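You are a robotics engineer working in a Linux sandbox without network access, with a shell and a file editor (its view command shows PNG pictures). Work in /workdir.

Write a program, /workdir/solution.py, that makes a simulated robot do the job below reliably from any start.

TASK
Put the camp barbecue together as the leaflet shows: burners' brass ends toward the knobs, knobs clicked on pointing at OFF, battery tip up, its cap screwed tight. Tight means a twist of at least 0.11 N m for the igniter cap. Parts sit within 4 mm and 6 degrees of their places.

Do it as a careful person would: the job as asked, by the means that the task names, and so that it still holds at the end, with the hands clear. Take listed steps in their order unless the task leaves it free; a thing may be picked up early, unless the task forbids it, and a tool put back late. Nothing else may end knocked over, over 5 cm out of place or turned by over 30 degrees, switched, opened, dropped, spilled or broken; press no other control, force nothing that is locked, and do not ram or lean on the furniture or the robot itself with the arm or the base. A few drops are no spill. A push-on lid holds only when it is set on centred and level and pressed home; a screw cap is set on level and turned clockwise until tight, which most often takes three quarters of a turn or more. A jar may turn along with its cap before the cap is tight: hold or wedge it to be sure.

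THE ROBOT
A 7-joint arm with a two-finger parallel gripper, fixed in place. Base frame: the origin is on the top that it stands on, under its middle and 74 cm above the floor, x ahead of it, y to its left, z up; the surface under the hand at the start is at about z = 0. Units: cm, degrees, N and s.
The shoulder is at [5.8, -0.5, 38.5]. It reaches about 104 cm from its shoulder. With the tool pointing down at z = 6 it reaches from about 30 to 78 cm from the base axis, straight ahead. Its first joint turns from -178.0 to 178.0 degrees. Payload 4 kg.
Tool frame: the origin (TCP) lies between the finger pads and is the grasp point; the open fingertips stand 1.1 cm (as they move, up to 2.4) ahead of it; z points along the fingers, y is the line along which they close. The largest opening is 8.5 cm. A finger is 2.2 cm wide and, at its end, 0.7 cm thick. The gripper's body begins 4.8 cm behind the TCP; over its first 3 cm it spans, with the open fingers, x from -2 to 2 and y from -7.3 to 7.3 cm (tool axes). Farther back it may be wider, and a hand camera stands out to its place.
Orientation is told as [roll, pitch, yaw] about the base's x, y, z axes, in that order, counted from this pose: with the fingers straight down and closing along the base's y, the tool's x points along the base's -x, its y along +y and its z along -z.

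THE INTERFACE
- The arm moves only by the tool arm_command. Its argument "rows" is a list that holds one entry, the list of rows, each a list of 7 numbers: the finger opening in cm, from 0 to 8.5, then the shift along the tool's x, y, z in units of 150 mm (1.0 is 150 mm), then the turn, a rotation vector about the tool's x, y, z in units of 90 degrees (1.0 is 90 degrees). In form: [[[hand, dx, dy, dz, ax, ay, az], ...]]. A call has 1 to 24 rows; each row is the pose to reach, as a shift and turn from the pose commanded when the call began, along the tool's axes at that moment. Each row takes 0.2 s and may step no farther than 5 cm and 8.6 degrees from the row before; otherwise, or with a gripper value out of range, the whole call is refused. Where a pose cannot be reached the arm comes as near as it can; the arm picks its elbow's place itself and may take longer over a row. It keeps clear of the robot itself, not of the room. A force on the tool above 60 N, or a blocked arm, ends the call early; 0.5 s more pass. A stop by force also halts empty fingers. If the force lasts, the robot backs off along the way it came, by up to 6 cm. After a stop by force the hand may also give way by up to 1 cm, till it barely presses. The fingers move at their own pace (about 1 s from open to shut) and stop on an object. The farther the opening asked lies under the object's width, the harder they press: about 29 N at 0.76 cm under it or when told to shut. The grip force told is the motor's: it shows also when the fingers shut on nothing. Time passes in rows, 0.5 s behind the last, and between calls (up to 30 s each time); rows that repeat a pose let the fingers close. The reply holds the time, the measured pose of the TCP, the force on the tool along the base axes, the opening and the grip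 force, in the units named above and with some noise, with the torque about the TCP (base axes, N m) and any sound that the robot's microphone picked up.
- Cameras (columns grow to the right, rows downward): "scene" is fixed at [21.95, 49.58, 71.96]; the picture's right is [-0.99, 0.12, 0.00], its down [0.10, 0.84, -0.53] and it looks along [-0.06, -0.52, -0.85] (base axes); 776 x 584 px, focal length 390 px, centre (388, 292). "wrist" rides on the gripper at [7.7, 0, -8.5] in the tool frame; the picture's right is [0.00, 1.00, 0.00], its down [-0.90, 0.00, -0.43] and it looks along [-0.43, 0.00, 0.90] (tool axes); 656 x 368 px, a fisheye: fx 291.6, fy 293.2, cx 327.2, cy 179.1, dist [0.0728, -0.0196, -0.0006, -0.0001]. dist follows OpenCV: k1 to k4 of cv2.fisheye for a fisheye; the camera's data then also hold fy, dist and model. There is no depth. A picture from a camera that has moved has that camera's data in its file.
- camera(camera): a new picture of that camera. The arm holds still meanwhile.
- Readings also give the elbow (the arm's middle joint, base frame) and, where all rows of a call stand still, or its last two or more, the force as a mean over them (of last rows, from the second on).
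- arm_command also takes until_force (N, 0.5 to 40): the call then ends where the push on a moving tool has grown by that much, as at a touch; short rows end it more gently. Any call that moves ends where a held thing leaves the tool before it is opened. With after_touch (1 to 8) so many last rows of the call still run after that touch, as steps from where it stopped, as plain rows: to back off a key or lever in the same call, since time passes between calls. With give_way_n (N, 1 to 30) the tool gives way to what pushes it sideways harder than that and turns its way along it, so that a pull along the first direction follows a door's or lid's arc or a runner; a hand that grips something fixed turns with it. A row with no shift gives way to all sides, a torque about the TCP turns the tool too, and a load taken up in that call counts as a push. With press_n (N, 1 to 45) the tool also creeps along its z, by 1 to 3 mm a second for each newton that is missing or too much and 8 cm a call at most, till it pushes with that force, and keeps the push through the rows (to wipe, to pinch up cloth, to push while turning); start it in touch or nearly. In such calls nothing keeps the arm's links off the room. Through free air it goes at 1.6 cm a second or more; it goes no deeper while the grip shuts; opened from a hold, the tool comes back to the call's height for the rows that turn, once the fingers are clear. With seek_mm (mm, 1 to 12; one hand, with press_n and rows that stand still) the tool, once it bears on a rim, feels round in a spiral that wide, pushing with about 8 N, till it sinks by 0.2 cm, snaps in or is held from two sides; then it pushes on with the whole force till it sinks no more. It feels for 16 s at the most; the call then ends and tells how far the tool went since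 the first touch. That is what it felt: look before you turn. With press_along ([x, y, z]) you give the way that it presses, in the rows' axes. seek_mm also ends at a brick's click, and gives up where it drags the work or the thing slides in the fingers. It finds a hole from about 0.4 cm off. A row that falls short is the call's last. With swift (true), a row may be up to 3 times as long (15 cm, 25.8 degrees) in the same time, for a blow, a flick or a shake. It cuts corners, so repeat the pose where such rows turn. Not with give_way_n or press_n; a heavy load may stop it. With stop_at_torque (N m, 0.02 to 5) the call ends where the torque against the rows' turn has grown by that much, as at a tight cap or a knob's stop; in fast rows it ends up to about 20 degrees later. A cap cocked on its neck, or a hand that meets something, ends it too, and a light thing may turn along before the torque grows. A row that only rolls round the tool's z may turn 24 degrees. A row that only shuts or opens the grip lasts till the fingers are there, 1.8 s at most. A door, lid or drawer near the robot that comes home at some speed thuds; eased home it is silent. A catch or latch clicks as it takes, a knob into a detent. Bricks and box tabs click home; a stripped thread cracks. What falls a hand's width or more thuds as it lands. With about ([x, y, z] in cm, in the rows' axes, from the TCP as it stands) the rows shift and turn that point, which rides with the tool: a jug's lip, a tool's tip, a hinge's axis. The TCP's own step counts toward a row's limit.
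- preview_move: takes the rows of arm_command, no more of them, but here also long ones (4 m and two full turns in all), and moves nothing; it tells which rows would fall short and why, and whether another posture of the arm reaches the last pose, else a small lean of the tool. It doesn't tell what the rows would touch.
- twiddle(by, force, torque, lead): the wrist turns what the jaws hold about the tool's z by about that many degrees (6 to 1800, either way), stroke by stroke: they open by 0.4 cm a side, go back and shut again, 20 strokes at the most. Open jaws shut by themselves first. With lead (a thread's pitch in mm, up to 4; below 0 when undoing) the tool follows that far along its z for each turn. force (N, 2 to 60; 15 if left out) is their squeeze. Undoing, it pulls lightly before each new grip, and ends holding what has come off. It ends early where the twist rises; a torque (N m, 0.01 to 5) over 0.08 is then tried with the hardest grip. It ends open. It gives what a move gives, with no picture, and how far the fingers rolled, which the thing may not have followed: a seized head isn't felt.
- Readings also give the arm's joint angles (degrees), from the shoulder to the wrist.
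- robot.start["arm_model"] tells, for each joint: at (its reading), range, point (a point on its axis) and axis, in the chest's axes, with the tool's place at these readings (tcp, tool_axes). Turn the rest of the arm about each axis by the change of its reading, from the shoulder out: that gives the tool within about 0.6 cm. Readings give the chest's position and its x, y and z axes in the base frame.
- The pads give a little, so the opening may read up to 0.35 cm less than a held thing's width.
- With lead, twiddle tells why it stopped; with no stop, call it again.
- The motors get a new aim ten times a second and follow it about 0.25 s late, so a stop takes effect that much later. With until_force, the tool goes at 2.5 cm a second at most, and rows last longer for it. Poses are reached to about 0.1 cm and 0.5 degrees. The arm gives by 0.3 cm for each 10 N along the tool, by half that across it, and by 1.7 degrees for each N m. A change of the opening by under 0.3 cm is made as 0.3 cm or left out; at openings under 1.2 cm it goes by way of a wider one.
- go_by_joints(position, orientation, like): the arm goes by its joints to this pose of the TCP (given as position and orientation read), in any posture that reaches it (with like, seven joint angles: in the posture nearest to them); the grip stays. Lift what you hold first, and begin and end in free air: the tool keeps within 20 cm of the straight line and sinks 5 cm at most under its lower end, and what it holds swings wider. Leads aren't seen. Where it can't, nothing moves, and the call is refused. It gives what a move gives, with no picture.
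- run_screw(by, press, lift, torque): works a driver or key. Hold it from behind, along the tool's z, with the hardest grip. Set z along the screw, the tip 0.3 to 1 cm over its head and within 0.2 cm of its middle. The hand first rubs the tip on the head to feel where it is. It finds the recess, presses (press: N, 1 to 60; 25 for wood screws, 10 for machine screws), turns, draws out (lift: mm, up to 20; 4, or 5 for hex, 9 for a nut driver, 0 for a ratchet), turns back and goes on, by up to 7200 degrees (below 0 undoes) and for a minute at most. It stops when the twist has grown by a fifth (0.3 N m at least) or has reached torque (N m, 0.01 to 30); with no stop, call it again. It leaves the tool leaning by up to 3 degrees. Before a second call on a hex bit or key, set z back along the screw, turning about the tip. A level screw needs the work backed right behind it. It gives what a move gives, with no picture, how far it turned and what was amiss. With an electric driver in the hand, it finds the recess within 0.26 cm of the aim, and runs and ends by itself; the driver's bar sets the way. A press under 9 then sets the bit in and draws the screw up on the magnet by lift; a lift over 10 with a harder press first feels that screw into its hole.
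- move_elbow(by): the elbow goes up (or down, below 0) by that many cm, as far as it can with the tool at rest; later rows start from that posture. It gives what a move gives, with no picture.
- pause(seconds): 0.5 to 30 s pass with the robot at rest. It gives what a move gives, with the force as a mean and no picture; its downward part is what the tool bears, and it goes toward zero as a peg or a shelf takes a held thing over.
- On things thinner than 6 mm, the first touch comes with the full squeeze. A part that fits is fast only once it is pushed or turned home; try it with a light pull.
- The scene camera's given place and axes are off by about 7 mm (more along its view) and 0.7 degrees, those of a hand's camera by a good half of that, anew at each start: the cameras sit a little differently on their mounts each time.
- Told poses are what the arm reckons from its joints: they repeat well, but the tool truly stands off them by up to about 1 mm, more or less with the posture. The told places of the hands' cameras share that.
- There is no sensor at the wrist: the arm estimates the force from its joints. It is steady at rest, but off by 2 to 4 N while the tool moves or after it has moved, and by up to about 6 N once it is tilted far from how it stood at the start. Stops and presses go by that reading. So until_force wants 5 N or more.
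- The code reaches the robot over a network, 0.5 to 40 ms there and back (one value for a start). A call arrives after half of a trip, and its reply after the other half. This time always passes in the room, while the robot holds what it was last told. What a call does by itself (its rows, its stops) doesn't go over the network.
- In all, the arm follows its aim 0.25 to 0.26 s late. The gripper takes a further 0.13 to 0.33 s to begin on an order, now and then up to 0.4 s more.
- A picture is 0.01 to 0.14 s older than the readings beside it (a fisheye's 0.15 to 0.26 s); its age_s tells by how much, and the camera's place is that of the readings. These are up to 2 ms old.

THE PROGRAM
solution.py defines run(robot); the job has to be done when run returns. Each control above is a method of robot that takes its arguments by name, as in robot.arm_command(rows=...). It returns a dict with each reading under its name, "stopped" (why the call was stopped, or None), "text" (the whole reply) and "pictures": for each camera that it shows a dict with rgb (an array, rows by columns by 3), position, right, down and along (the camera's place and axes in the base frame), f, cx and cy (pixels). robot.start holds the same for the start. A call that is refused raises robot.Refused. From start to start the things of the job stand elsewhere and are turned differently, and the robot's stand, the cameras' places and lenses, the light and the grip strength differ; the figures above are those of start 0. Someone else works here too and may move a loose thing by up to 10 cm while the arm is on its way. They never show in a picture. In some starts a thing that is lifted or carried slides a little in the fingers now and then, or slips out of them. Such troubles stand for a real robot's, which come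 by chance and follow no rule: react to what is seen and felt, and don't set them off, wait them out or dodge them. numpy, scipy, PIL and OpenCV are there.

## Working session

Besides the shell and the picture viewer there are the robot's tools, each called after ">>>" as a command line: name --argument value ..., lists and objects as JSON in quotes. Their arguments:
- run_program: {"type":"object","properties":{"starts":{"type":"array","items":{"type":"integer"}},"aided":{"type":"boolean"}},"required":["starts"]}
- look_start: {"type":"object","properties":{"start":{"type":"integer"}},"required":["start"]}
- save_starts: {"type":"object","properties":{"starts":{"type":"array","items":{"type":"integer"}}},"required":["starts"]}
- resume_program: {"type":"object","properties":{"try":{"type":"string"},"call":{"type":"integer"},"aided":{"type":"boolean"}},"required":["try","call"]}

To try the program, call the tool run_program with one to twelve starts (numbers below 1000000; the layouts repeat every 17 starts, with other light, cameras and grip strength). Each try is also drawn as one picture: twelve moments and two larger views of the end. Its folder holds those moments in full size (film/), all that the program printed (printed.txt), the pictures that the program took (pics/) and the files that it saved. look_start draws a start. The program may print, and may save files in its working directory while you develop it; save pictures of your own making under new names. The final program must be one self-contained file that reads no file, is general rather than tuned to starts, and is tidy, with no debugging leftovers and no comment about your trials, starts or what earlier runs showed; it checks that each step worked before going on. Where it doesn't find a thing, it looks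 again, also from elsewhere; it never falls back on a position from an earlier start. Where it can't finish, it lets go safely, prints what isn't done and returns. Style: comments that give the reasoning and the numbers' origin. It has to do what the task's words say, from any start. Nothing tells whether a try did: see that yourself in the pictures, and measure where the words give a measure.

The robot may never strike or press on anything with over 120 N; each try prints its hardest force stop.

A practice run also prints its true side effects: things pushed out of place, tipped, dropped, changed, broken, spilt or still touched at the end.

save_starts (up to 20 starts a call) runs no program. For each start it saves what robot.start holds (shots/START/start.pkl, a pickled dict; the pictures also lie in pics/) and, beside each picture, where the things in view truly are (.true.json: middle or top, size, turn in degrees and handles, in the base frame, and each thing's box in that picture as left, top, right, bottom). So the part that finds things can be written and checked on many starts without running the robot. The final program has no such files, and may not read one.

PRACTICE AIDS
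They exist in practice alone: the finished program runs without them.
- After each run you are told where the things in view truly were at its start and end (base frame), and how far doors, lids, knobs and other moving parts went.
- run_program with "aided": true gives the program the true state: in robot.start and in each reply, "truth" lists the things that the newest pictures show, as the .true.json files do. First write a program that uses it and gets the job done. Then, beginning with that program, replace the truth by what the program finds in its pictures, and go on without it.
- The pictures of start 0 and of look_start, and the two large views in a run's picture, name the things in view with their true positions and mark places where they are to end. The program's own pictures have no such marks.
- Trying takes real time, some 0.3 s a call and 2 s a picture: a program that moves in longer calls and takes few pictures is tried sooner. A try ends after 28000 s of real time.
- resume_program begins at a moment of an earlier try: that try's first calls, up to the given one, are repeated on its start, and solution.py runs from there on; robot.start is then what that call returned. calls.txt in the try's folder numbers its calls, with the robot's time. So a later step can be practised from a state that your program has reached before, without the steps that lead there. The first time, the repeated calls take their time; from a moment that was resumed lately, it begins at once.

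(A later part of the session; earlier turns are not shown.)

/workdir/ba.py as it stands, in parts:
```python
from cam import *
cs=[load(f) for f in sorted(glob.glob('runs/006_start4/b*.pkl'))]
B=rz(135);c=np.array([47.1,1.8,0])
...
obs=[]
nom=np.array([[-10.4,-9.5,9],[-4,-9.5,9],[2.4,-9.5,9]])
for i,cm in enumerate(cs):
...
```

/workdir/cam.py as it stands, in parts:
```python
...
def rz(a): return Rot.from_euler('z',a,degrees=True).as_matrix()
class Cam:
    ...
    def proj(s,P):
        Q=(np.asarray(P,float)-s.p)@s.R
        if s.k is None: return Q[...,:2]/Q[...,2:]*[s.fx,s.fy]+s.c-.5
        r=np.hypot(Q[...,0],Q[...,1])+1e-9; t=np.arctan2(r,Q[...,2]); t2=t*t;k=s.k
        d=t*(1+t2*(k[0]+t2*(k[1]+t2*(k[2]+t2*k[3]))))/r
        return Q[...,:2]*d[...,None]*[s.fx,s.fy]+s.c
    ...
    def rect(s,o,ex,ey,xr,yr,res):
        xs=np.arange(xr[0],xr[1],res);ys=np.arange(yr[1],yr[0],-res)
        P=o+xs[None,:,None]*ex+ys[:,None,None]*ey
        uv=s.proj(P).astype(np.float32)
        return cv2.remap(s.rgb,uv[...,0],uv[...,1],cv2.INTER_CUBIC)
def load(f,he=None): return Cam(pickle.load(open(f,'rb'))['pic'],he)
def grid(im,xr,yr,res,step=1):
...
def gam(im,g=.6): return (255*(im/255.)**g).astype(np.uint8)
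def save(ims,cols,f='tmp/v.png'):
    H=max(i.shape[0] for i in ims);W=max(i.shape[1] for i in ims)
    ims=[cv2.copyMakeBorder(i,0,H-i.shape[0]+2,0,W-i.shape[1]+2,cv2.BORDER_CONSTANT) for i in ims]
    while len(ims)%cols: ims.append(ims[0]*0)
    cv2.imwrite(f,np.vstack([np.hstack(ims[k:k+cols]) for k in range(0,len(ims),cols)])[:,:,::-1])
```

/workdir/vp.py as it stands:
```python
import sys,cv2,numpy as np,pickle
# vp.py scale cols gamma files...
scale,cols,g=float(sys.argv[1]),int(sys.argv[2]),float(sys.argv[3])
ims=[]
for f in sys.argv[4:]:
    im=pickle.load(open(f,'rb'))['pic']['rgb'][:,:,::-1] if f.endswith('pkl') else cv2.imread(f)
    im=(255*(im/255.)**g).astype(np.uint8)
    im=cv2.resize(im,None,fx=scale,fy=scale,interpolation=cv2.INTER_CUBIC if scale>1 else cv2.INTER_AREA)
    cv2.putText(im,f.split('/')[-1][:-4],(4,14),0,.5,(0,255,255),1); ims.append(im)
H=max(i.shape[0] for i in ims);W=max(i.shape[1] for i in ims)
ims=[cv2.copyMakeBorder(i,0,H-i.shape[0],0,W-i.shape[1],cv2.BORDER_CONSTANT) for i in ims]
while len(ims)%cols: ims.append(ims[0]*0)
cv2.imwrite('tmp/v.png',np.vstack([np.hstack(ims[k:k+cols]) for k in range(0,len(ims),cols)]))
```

>>> run_program --starts '[4]' --aided true

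```text
start 4: the program ran to its end; ended at 217 s after 137 calls; force stops 0; side effects: none; picture: runs/007_start4/film.png
truly, at the start (base frame, cm): camp barbecue middle [47.1, 1.8, 5.5], turned 135.0 degrees; burner tube middle [43.7, 26.8, 0.8], turned 136.0 degrees; burner tube middle [35.7, 27.2, 0.8], turned 131.0 degrees; burner tube middle [34.1, 33.3, 0.8], turned 142.0 degrees; flame guard middle [29.8, 37.5, 1.1], turned 134.0 degrees; flame guard middle [20.8, 44.5, 1.1], turned 138.0 degrees; flame guard middle [7.7, 51.7, 1.1], turned -26.0 degrees; griddle plate middle [72.5, -6.7, 1.1], turned 135.0 degrees; grill grate middle [76.2, -20.8, 0.6], turned -53.0 degrees; grill grate middle [90.3, -36.3, 0.6], turned -67.0 degrees; igniter battery middle [24.5, 22.0, 2.5], turned -56.0 degrees; gas knob middle [68.6, 4.8, 1.4], turned 102.0 degrees; gas knob middle [63.5, 12.9, 1.4], turned -119.0 degrees; gas knob middle [62.2, 19.7, 1.4], turned 128.0 degrees; igniter cap middle [53.5, 19.8, 1.5], turned -70.0 degrees; battery block middle [30.1, 16.6, 1.1], turned 135.0 degrees
truly, at the end (base frame, cm): camp barbecue middle [47.1, 1.8, 5.5], turned 135.0 degrees; burner tube middle [43.7, 26.8, 0.8], turned 136.0 degrees; burner tube middle [35.7, 27.2, 0.8], turned 131.0 degrees; burner tube middle [34.1, 33.3, 0.8], turned 142.0 degrees; flame guard middle [29.8, 37.5, 1.1], turned 134.0 degrees; flame guard middle [20.8, 44.5, 1.1], turned 138.0 degrees; flame guard middle [7.7, 51.7, 1.1], turned -26.0 degrees; griddle plate middle [72.5, -6.7, 1.1], turned 135.0 degrees; grill grate middle [76.2, -20.8, 0.6], turned -53.0 degrees; grill grate middle [90.3, -36.3, 0.6], turned -67.0 degrees; igniter battery middle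 [24.5, 22.0, 2.5], turned -56.0 degrees; gas knob middle [68.6, 4.8, 1.4], turned 102.0 degrees; gas knob middle [63.5, 12.9, 1.4], turned -119.0 degrees; gas knob middle [62.2, 19.7, 1.4], turned 128.0 degrees; igniter cap middle [53.5, 19.8, 1.5], turned -70.0 degrees; leaflet middle [60.2, -42.8, 13.3], turned 131.0 degrees
6  56.8  -1.3  69.7 -10.1  48.7  65.3] F [1.1, 0.2, -0.7] w 8.51
move [ 68.5  -10.63  20.37] -> [ 68.51 -10.63  20.37] [0.0, 10.1, -135.1] None [-14.5  50.6  -1.1  66.7  -9.2  57.9  63.3] F [0.5, -0.3, -2.2] w 8.51
move [72.27 -6.47 13.7 ] -> [72.34 -6.45 13.64] [-0.1, -19.7, -44.9] None [ -1.3  55.3  -4.   73.7  27.4  40.2 115.1] F [-1.0, 0.2, -1.6] w 8.51
move [72.35 -6.46 21.67] -> [72.3  -6.45 21.69] [0.0, -19.7, -44.9] None [ -2.8  49.   -7.   70.7  25.8  49.4 118.9] F [0.7, 0.9, -3.2] w 8.51
move [72.3  -6.45 28.  ] -> [72.31 -6.42 28.01] [0.0, -19.7, -44.9] None [ -3.4  45.2  -8.7  66.   24.4  57.6 121.9] F [0.0, 0.0, -1.7] w 8.51
jgo [70.2 -9.  28. ] [ -16.   45.    0.   66.  -20.   61. -110.] 0.0 -> [70.19 -9.02 28.06] [0.0, -19.7, 45.1] [ -15.2   44.9    2.1   65.8  -21.5   61.4 -109.2] None t 189.6
move [70.15 -9.05 13.7 ] -> [70.21 -9.06 13.68] [0.0, -20.3, 45.1] None [ -17.3   55.3   -1.5   73.6  -24.3   43.8 -101.8] F [0.1, 0.5, -0.4] w 8.51
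move [70.21 -9.03 21.67] -> [70.17 -8.97 21.69] [0.0, -20.2, 45.1] None [ -16.    48.7    0.9   70.8  -23.2   52.8 -105.5] F [0.4, -0.7, -1.0] w 8.51
move [70.17 -8.97 25.  ] -> [70.17 -9.04 24.97] [-0.1, -20.2, 45.1] None [ -15.6   46.5    1.7   68.8  -22.7   56.9 -107. ] F [1.1, 0.7, -1.5] w 8.51
unreachable [ 79.55288208 -25.24942481  12.2888678 ] [-20.99392581 104.52167208   0.           2.          -6.51766875
 117.         142.55843236] 34.428032182344324
move [70.17 -9.04 32.97] -> [70.18 -9.07 32.88] [0.0, -20.2, 45.1] None [ -15.    42.6    3.2   61.4  -21.7   67.9 -110.9] F [1.7, 1.1, -0.7] w 8.51
move [70.18 -9.07 32.88] -> [70.18 -9.07 32.88] [0.0, -20.2, 45.1] None [ -15.    42.5    3.2   61.4  -21.7   67.8 -110.9] F [1.9, 1.0, -0.9] w 8.51
jgo [ 71.8 -24.2  28. ] [-24.  58.   0.  35.  -9.  82.  62.] 0.01 -> [ 71.77 -24.14  28.04] [0.0, 10.0, -142.9] [-24.4  58.6  -1.   34.8  -7.9  81.7  61.8] None t 205.7
move [ 71.75 -24.15  12.29] -> [ 71.72 -24.12  12.24] [0.0, 9.9, -143.0] None [-24.8  66.3  -1.9  47.5  -7.9  61.6  64.6] F [0.9, -1.1, -0.8] w 8.51
move [ 71.75 -24.13  20.31] -> [ 71.71 -24.14  20.31] [0.0, 9.9, -143.0] None [-24.7  61.3  -1.9  43.4  -7.4  70.6  63.1] F [0.5, 0.5, -1.1] w 8.51
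move [ 74.79 -18.93  13.46] -> [ 74.84 -19.03  13.38] [0.3, -30.1, -53.2] None [ -3.7  58.4   5.7  72.1  32.3  32.4 107.9] F [-0.4, 0.6, -1.4] w 8.51
move [ 74.84 -19.03  21.37] -> [ 74.92 -18.91  21.37] [0.3, -30.1, -53.2] None [ -5.5  51.7   1.9  69.8  30.9  41.1 112.9] F [-1.1, 0.8, -1.9] w 8.51
```

```bash
cd /workdir; ls runs/007_start4/*.pkl | xargs -n1 basename | tr '\n' ' '; python3 -c "
from cam import *
ims=[]
for f in sorted(glob.glob('runs/007_start4/knob*.pkl')+glob.glob('runs/007_start4/cap*.pkl')):
    im=load(f).rgb[40:200,247:407]; ims.append(cv2.resize(gam(im),None,fx=4,fy=4,interpolation=cv2.INTER_CUBIC))
save(ims,3,'tmp/v1.png')
"; python3 vp.py 1.45 2 0.6 runs/007_start4/{tube,guard}*.pkl; cp tmp/v.png tmp/v2.png;  python3 vp.py 1.45 2 0.6 runs/007_start4/{plate,grate}*.pkl
```

```text
b00.pkl b01.pkl b02.pkl b03.pkl b04.pkl b05.pkl b06.pkl b07.pkl b08.pkl b09.pkl b10.pkl cap15.pkl cap16.pkl grate28.pkl grate29.pkl guard20.pkl guard22.pkl knob11.pkl knob12.pkl knob13.pkl knob14.pkl plate23.pkl plate24.pkl plate25.pkl plate26.pkl tube17.pkl tube18.pkl tube19.pkl 
```

View /workdir/tmp/v1.png

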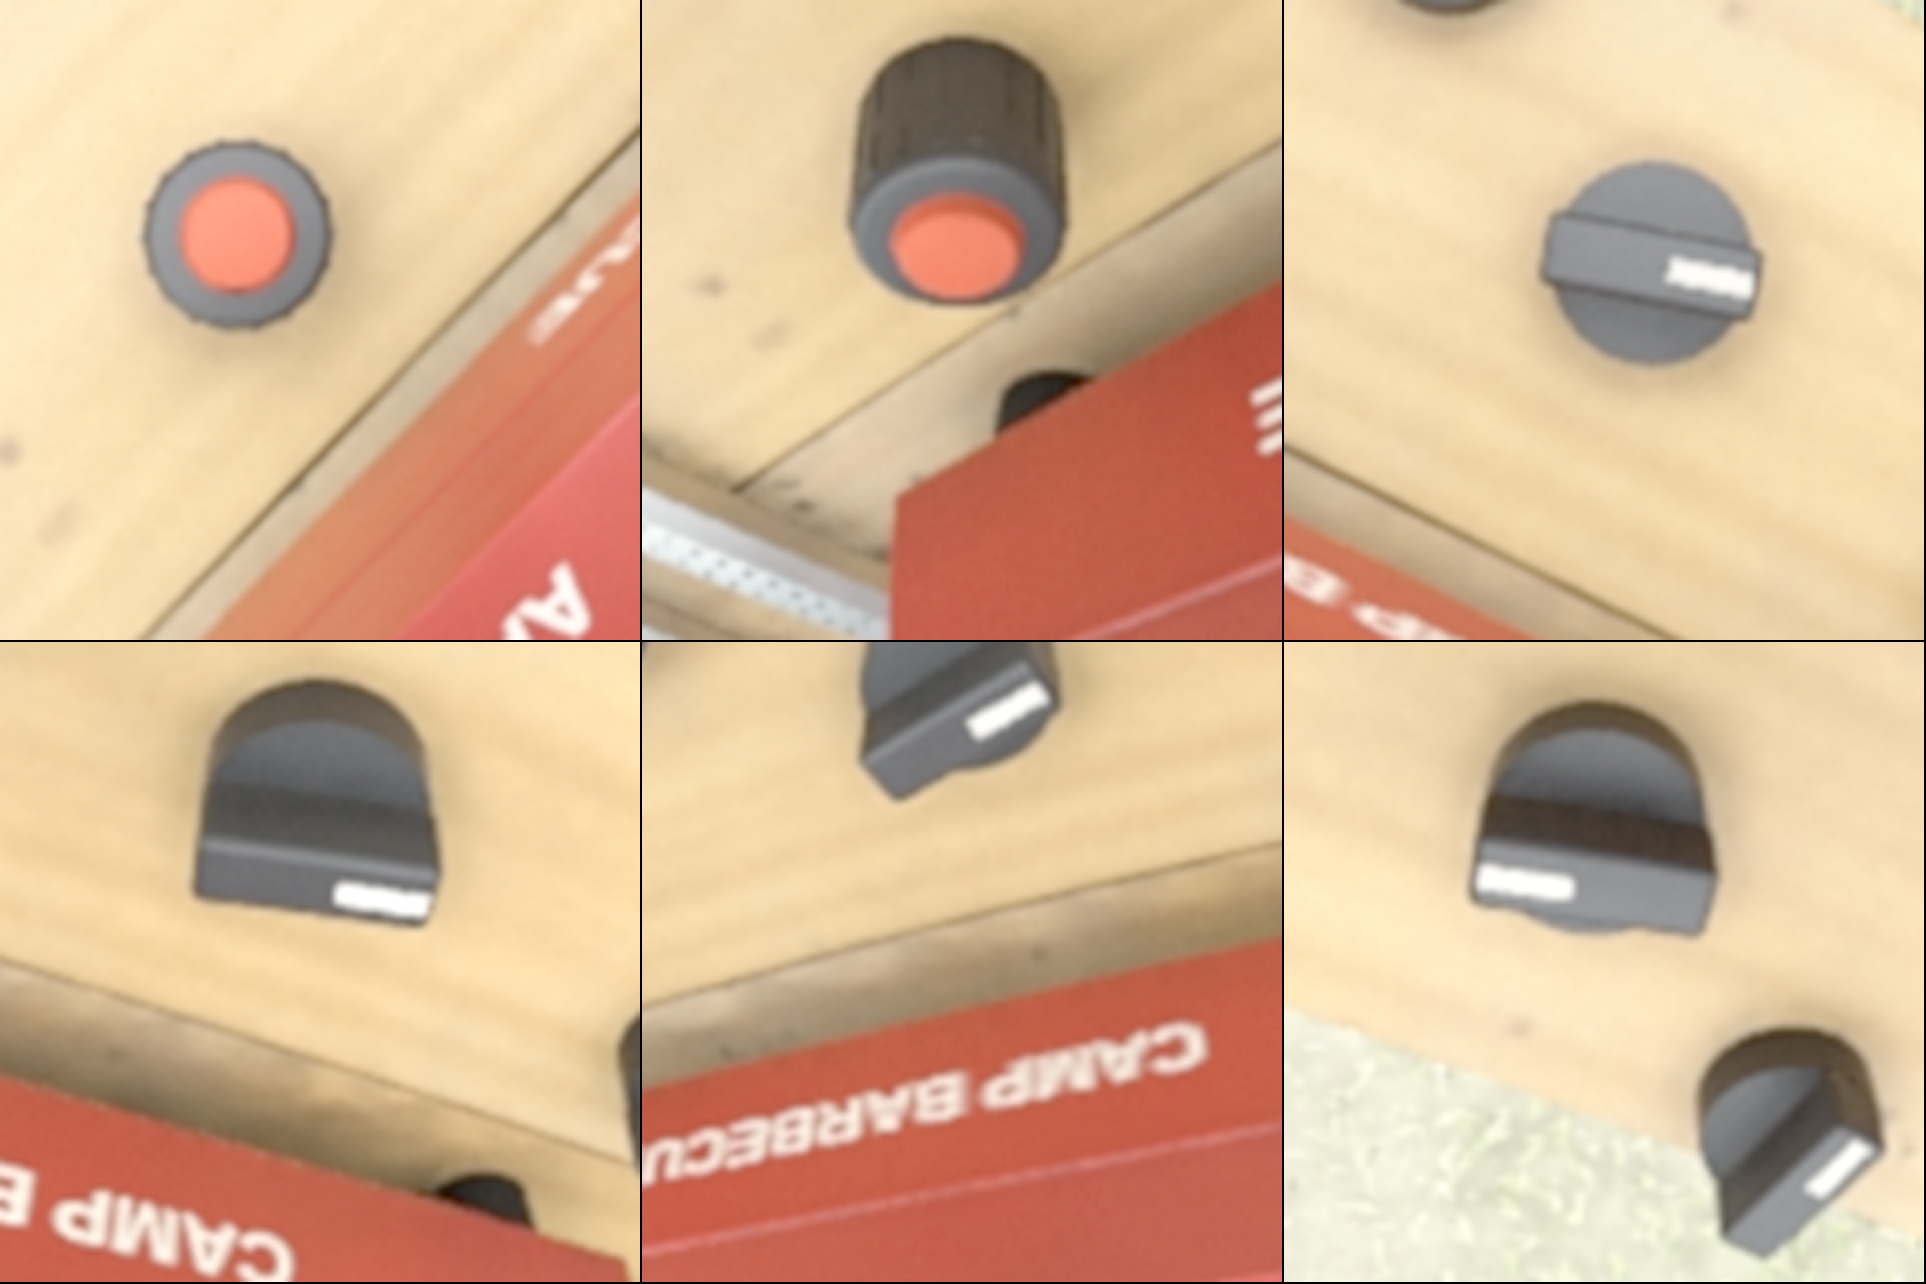

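View /workdir/tmp/v2.png

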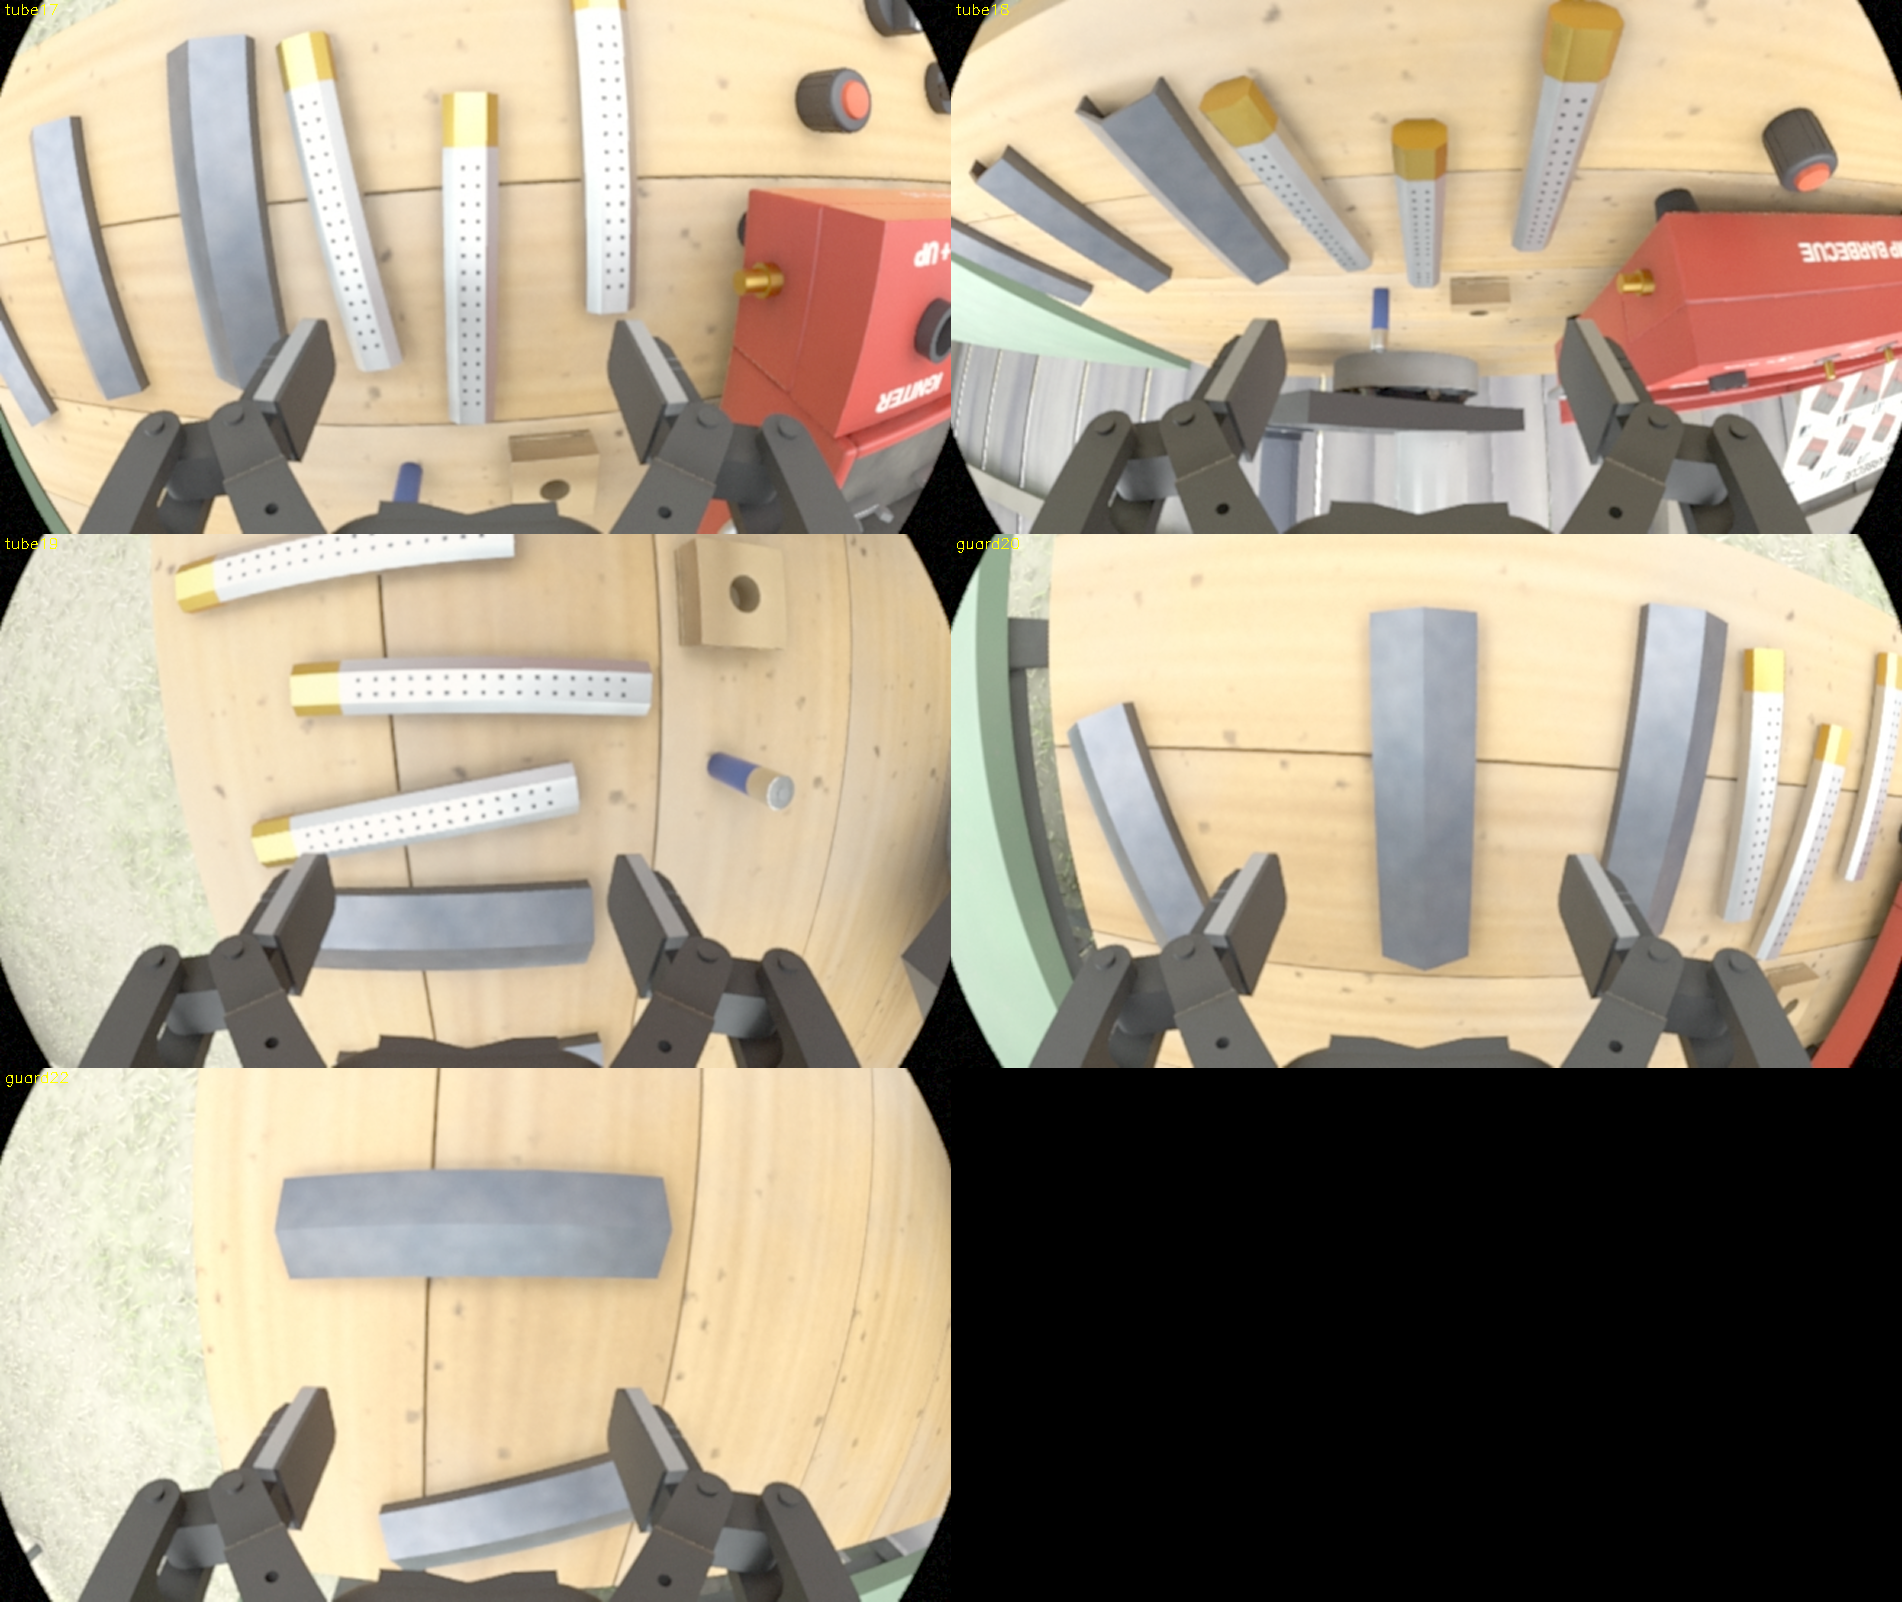

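View /workdir/tmp/v.png

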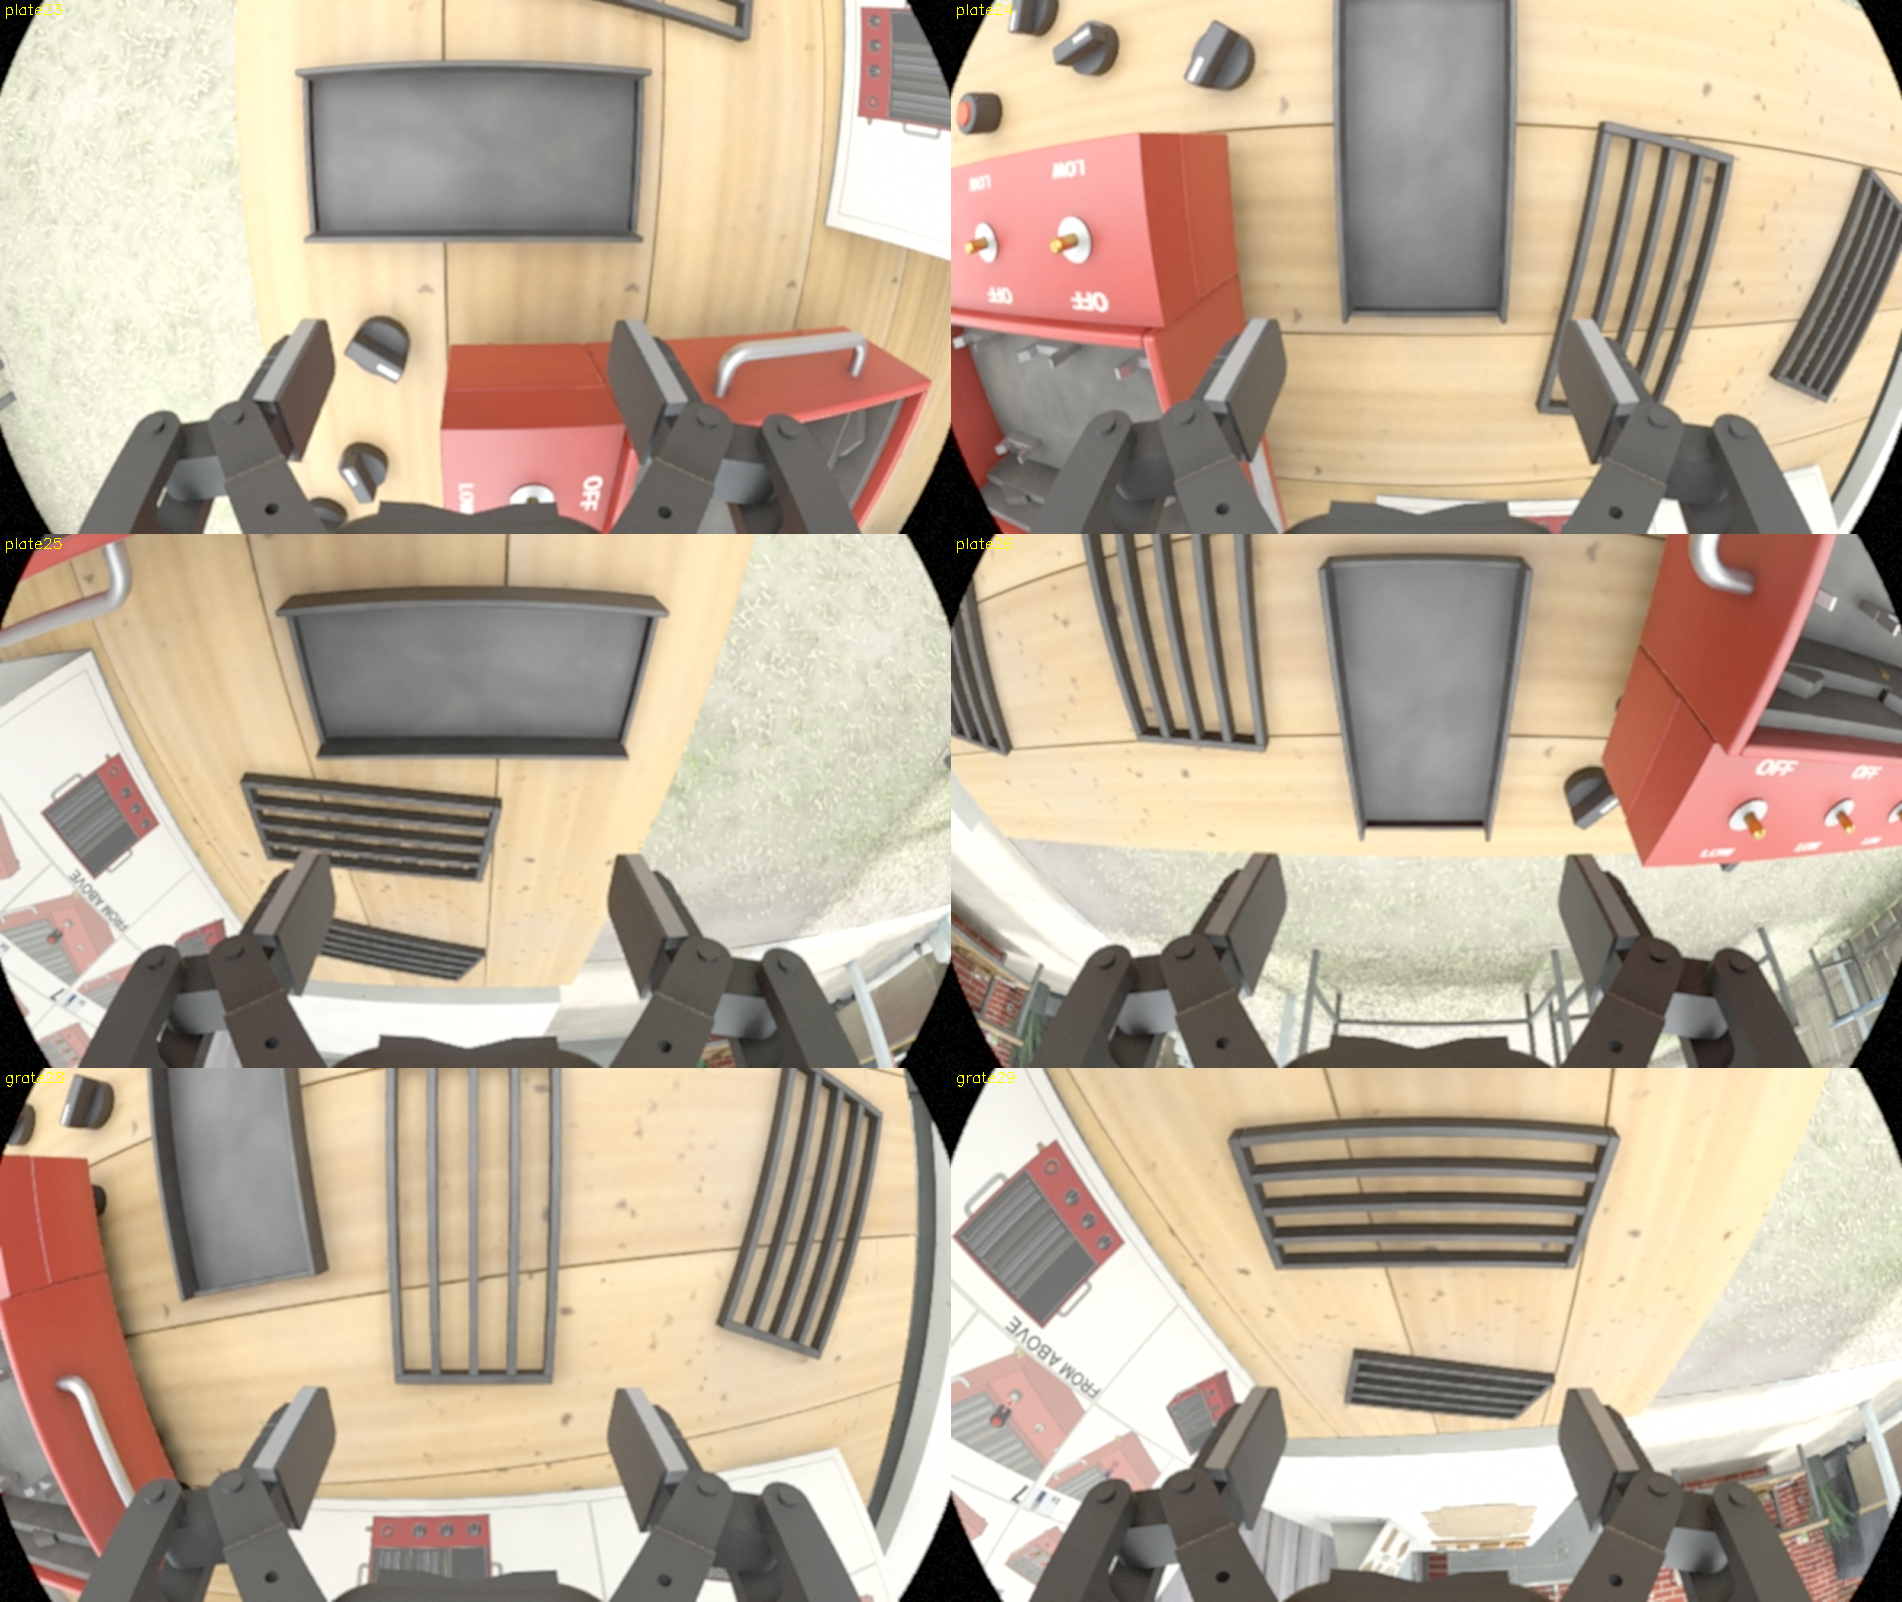

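```bash
cd /workdir; sed -i "s#cs=\[load(f) for f in sorted(glob.glob('runs/006_start4/b\*.pkl'))\]#cs=[load(f) for f in sorted(glob.glob('runs/00[67]_start4/b*.pkl'))]#; s/print(i,j,B.T.*//; s/\[-10.4,-9.5,9\],\[-4,-9.5,9\],\[2.4,-9.5,9\]/[-10.3,-9.5,9.6],[-3.8,-9.5,9.6],[2.7,-9.5,9.6]/" ba.py; python3 ba.py | head -12; python3 -c "
from cam import *
he=np.load('tmp/he4.npy')[:6]
cs=[load(f,he) for f in sorted(glob.glob('runs/007_start4/b*.pkl'))]
save([cv2.resize(gam(cs[i].rgb,.5),None,fx=1.45,fy=1.45,interpolation=cv2.INTER_CUBIC) for i in (2,5,9,10)],2)
"
```

```text
[ 0.109  0.316 -0.54   0.059 -0.016 -0.104] [[-10.329  -9.493   9.927]
 [ -3.828  -9.491   9.933]
 [  2.669  -9.493   9.941]] 0.19483764405192125
[[ 0.337  0.294  0.144 -0.448 -0.237 -0.149 -0.016 -0.15  -0.081 -0.141 -0.143 -0.28  -0.58   0.033  0.116  0.084 -0.206 -0.068  0.063  0.146 -0.009 -0.334 -0.091
   0.007 -0.237 -0.098 -0.14   0.148 -0.002 -0.232  0.304  0.397  0.527 -0.007  0.006  0.01   0.129  0.02  -0.135  0.135  0.167  0.086 -0.123 -0.106 -0.311 -0.215
   0.183  0.151  0.06   0.495  0.419  0.224 -0.007  0.029 -0.035  0.229]
 [-0.005 -0.112 -0.17   0.071  0.048  0.158  0.146 -0.013 -0.057  0.093 -0.228 -0.234 -0.157 -0.072  0.085  0.057 -0.1   -0.306 -0.078  0.118  0.044  0.289  0.375
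   0.197  0.134 -0.093  0.051 -0.163 -0.301 -0.177  0.361  0.338  0.35   0.016  0.049  0.099 -0.047  0.056 -0.013 -0.338 -0.29  -0.178  0.084 -0.101 -0.008 -0.109
   0.156  0.075  0.123 -0.14  -0.289 -0.191  0.238  0.173  0.133  0.015]]
[np.float64(0.929), np.float64(0.927), np.float64(0.935), np.float64(0.925), np.float64(0.924), np.float64(0.917), np.float64(0.916), np.float64(0.918), np.float64(0.911), np.float64(0.911), np.float64(0.915), np.float64(0.908), np.float64(0.908), np.float64(0.929), np.float64(0.926), np.float64(0.935), np.float64(0.915), np.float64(0.913), np.float64(0.916), np.float64(0.915), np.float64(0.905), np.float64(0.917), np.float64(0.913), np.float64(0.918), np.float64(0.905), np.float64(0.915), np.float64(0.916), np.float64(0.915), np.float64(0.92), np.float64(0.923), np.float64(0.924), np.float64(0.924), np.float64(0.918), np.float64(0.92), np.float64(0.926), np.float64(0.917), np.float64(0.929), np.float64(0.914), np.float64(0.916), np.float64(0.915), np.float64(0.922), np.float64(0.92), np.float64(0.922), np.float64(0.927), np.float64(0.911), np.float64(0.938), np.float64(0.913), np.float64(0.916), np.float64(0.923), np.float64(0.919), np.float64(0.922), np.float64(0.927), np.float64(0.915), np.float64(0.917), np.float64(0.923), np.float64(0.926)]
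```

View /workdir/tmp/v.png

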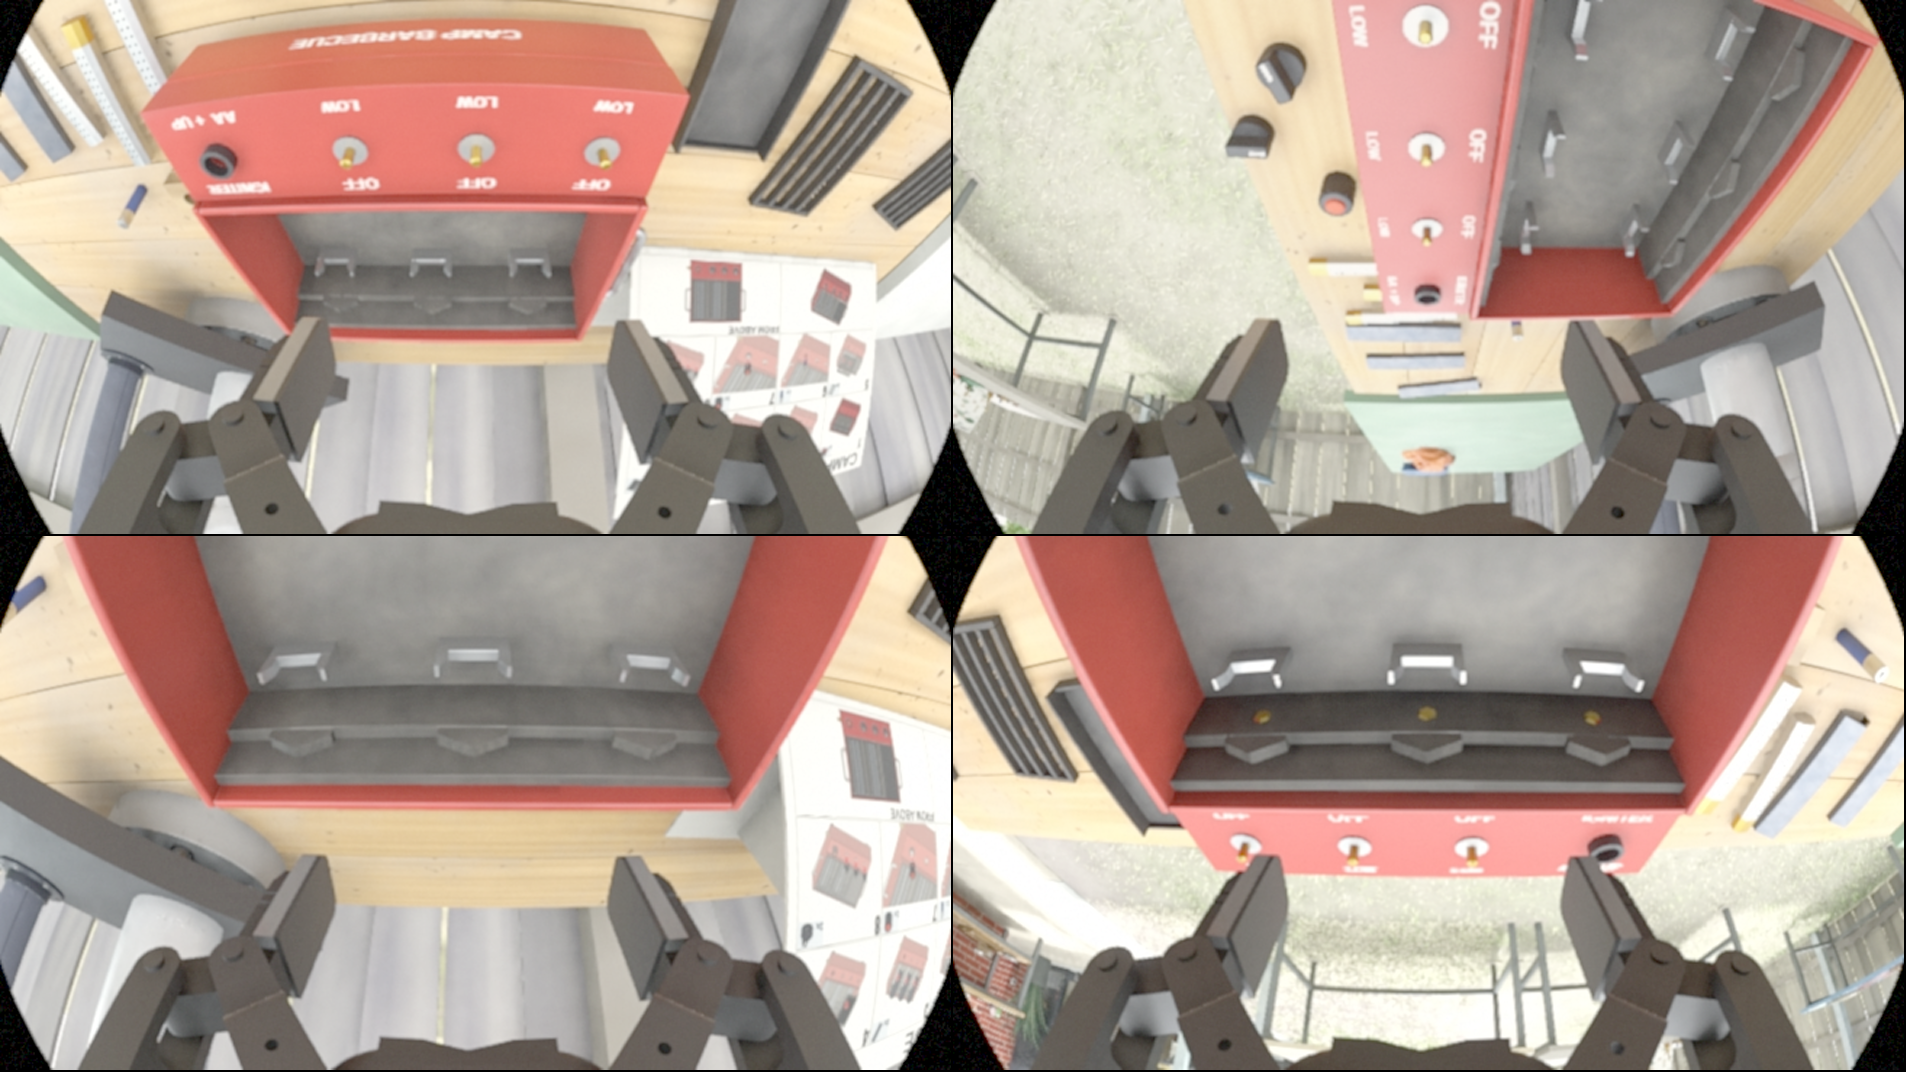

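```bash
cd /workdir; cat > r3.py <<'EOF'
from cam import *
he=np.load('tmp/he4.npy')[:6]
cs=[load(f,he) for f in sorted(glob.glob('runs/00[67]_start4/b*.pkl'))]
B=rz(135);c=np.array([47.1,1.8,0])+B@[0.17,3.65,0]
def tomo(xs,yr,zr,res=.012):
    ys=np.arange(*yr,res);zs=np.arange(zr[1],zr[0],-res);acc=0;n=0
    for cm in cs:
        g=np.log(cm.rgb.astype(np.float32)+15);a=0;m=1
        for x in xs:
            P=c+x*B[:,0]+ys[None,:,None]*B[:,1]+zs[:,None,None]*np.array([0,0,1.])
            uv=cm.proj(P).astype(np.float32)
            a=a+cv2.remap(g,uv[...,0],uv[...,1],cv2.INTER_CUBIC)/len(xs)
            m=m*((uv[...,0]>20)&(uv[...,0]<636)&(uv[...,1]>3)&((uv[...,1]<215)|((uv[...,1]<330)&(abs(uv[...,0]-327)<85))))
        a=cv2.GaussianBlur(a,(0,0),2);gy,gx=np.gradient(a,axis=(0,1));e=np.sqrt(gx**2+gy**2).sum(2)
        e=np.clip(e-cv2.GaussianBlur(e,(0,0),10),0,None)
        acc=acc+np.minimum(e,.012)*m;n=n+m
    im=acc/np.maximum(n,3);im=np.clip(im/np.percentile(im,99.9)*255,0,255).astype(np.uint8)
    return grid(cv2.cvtColor(im,cv2.COLOR_GRAY2RGB),yr,zr,res,.5)
save([tomo(np.arange(3,6,.3),(-10.5,-6),(2,11.5)),tomo(np.arange(-.2,.21,.1),(-10.5,-6),(2,11.5)),tomo(np.arange(3,6,.3),(6,10.5),(2,11.5)),tomo(np.arange(-.2,.21,.1),(6,10.5),(2,11.5))],4,'tmp/v1.png')
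xr=(-15,15);zr=(1.5,11.5);res=.017
ims=[]
for i,y in ((28,-7.6),(28,-8.3),(27,7.6)):
    ims.append(grid(gam(cs[i].rect(c+y*B[:,1],B[:,0],np.array([0,0,1.]),xr,zr,res),.45),xr,zr,res))
save(ims,1)
EOF
python3 r3.py
```

```text
(no output)
```

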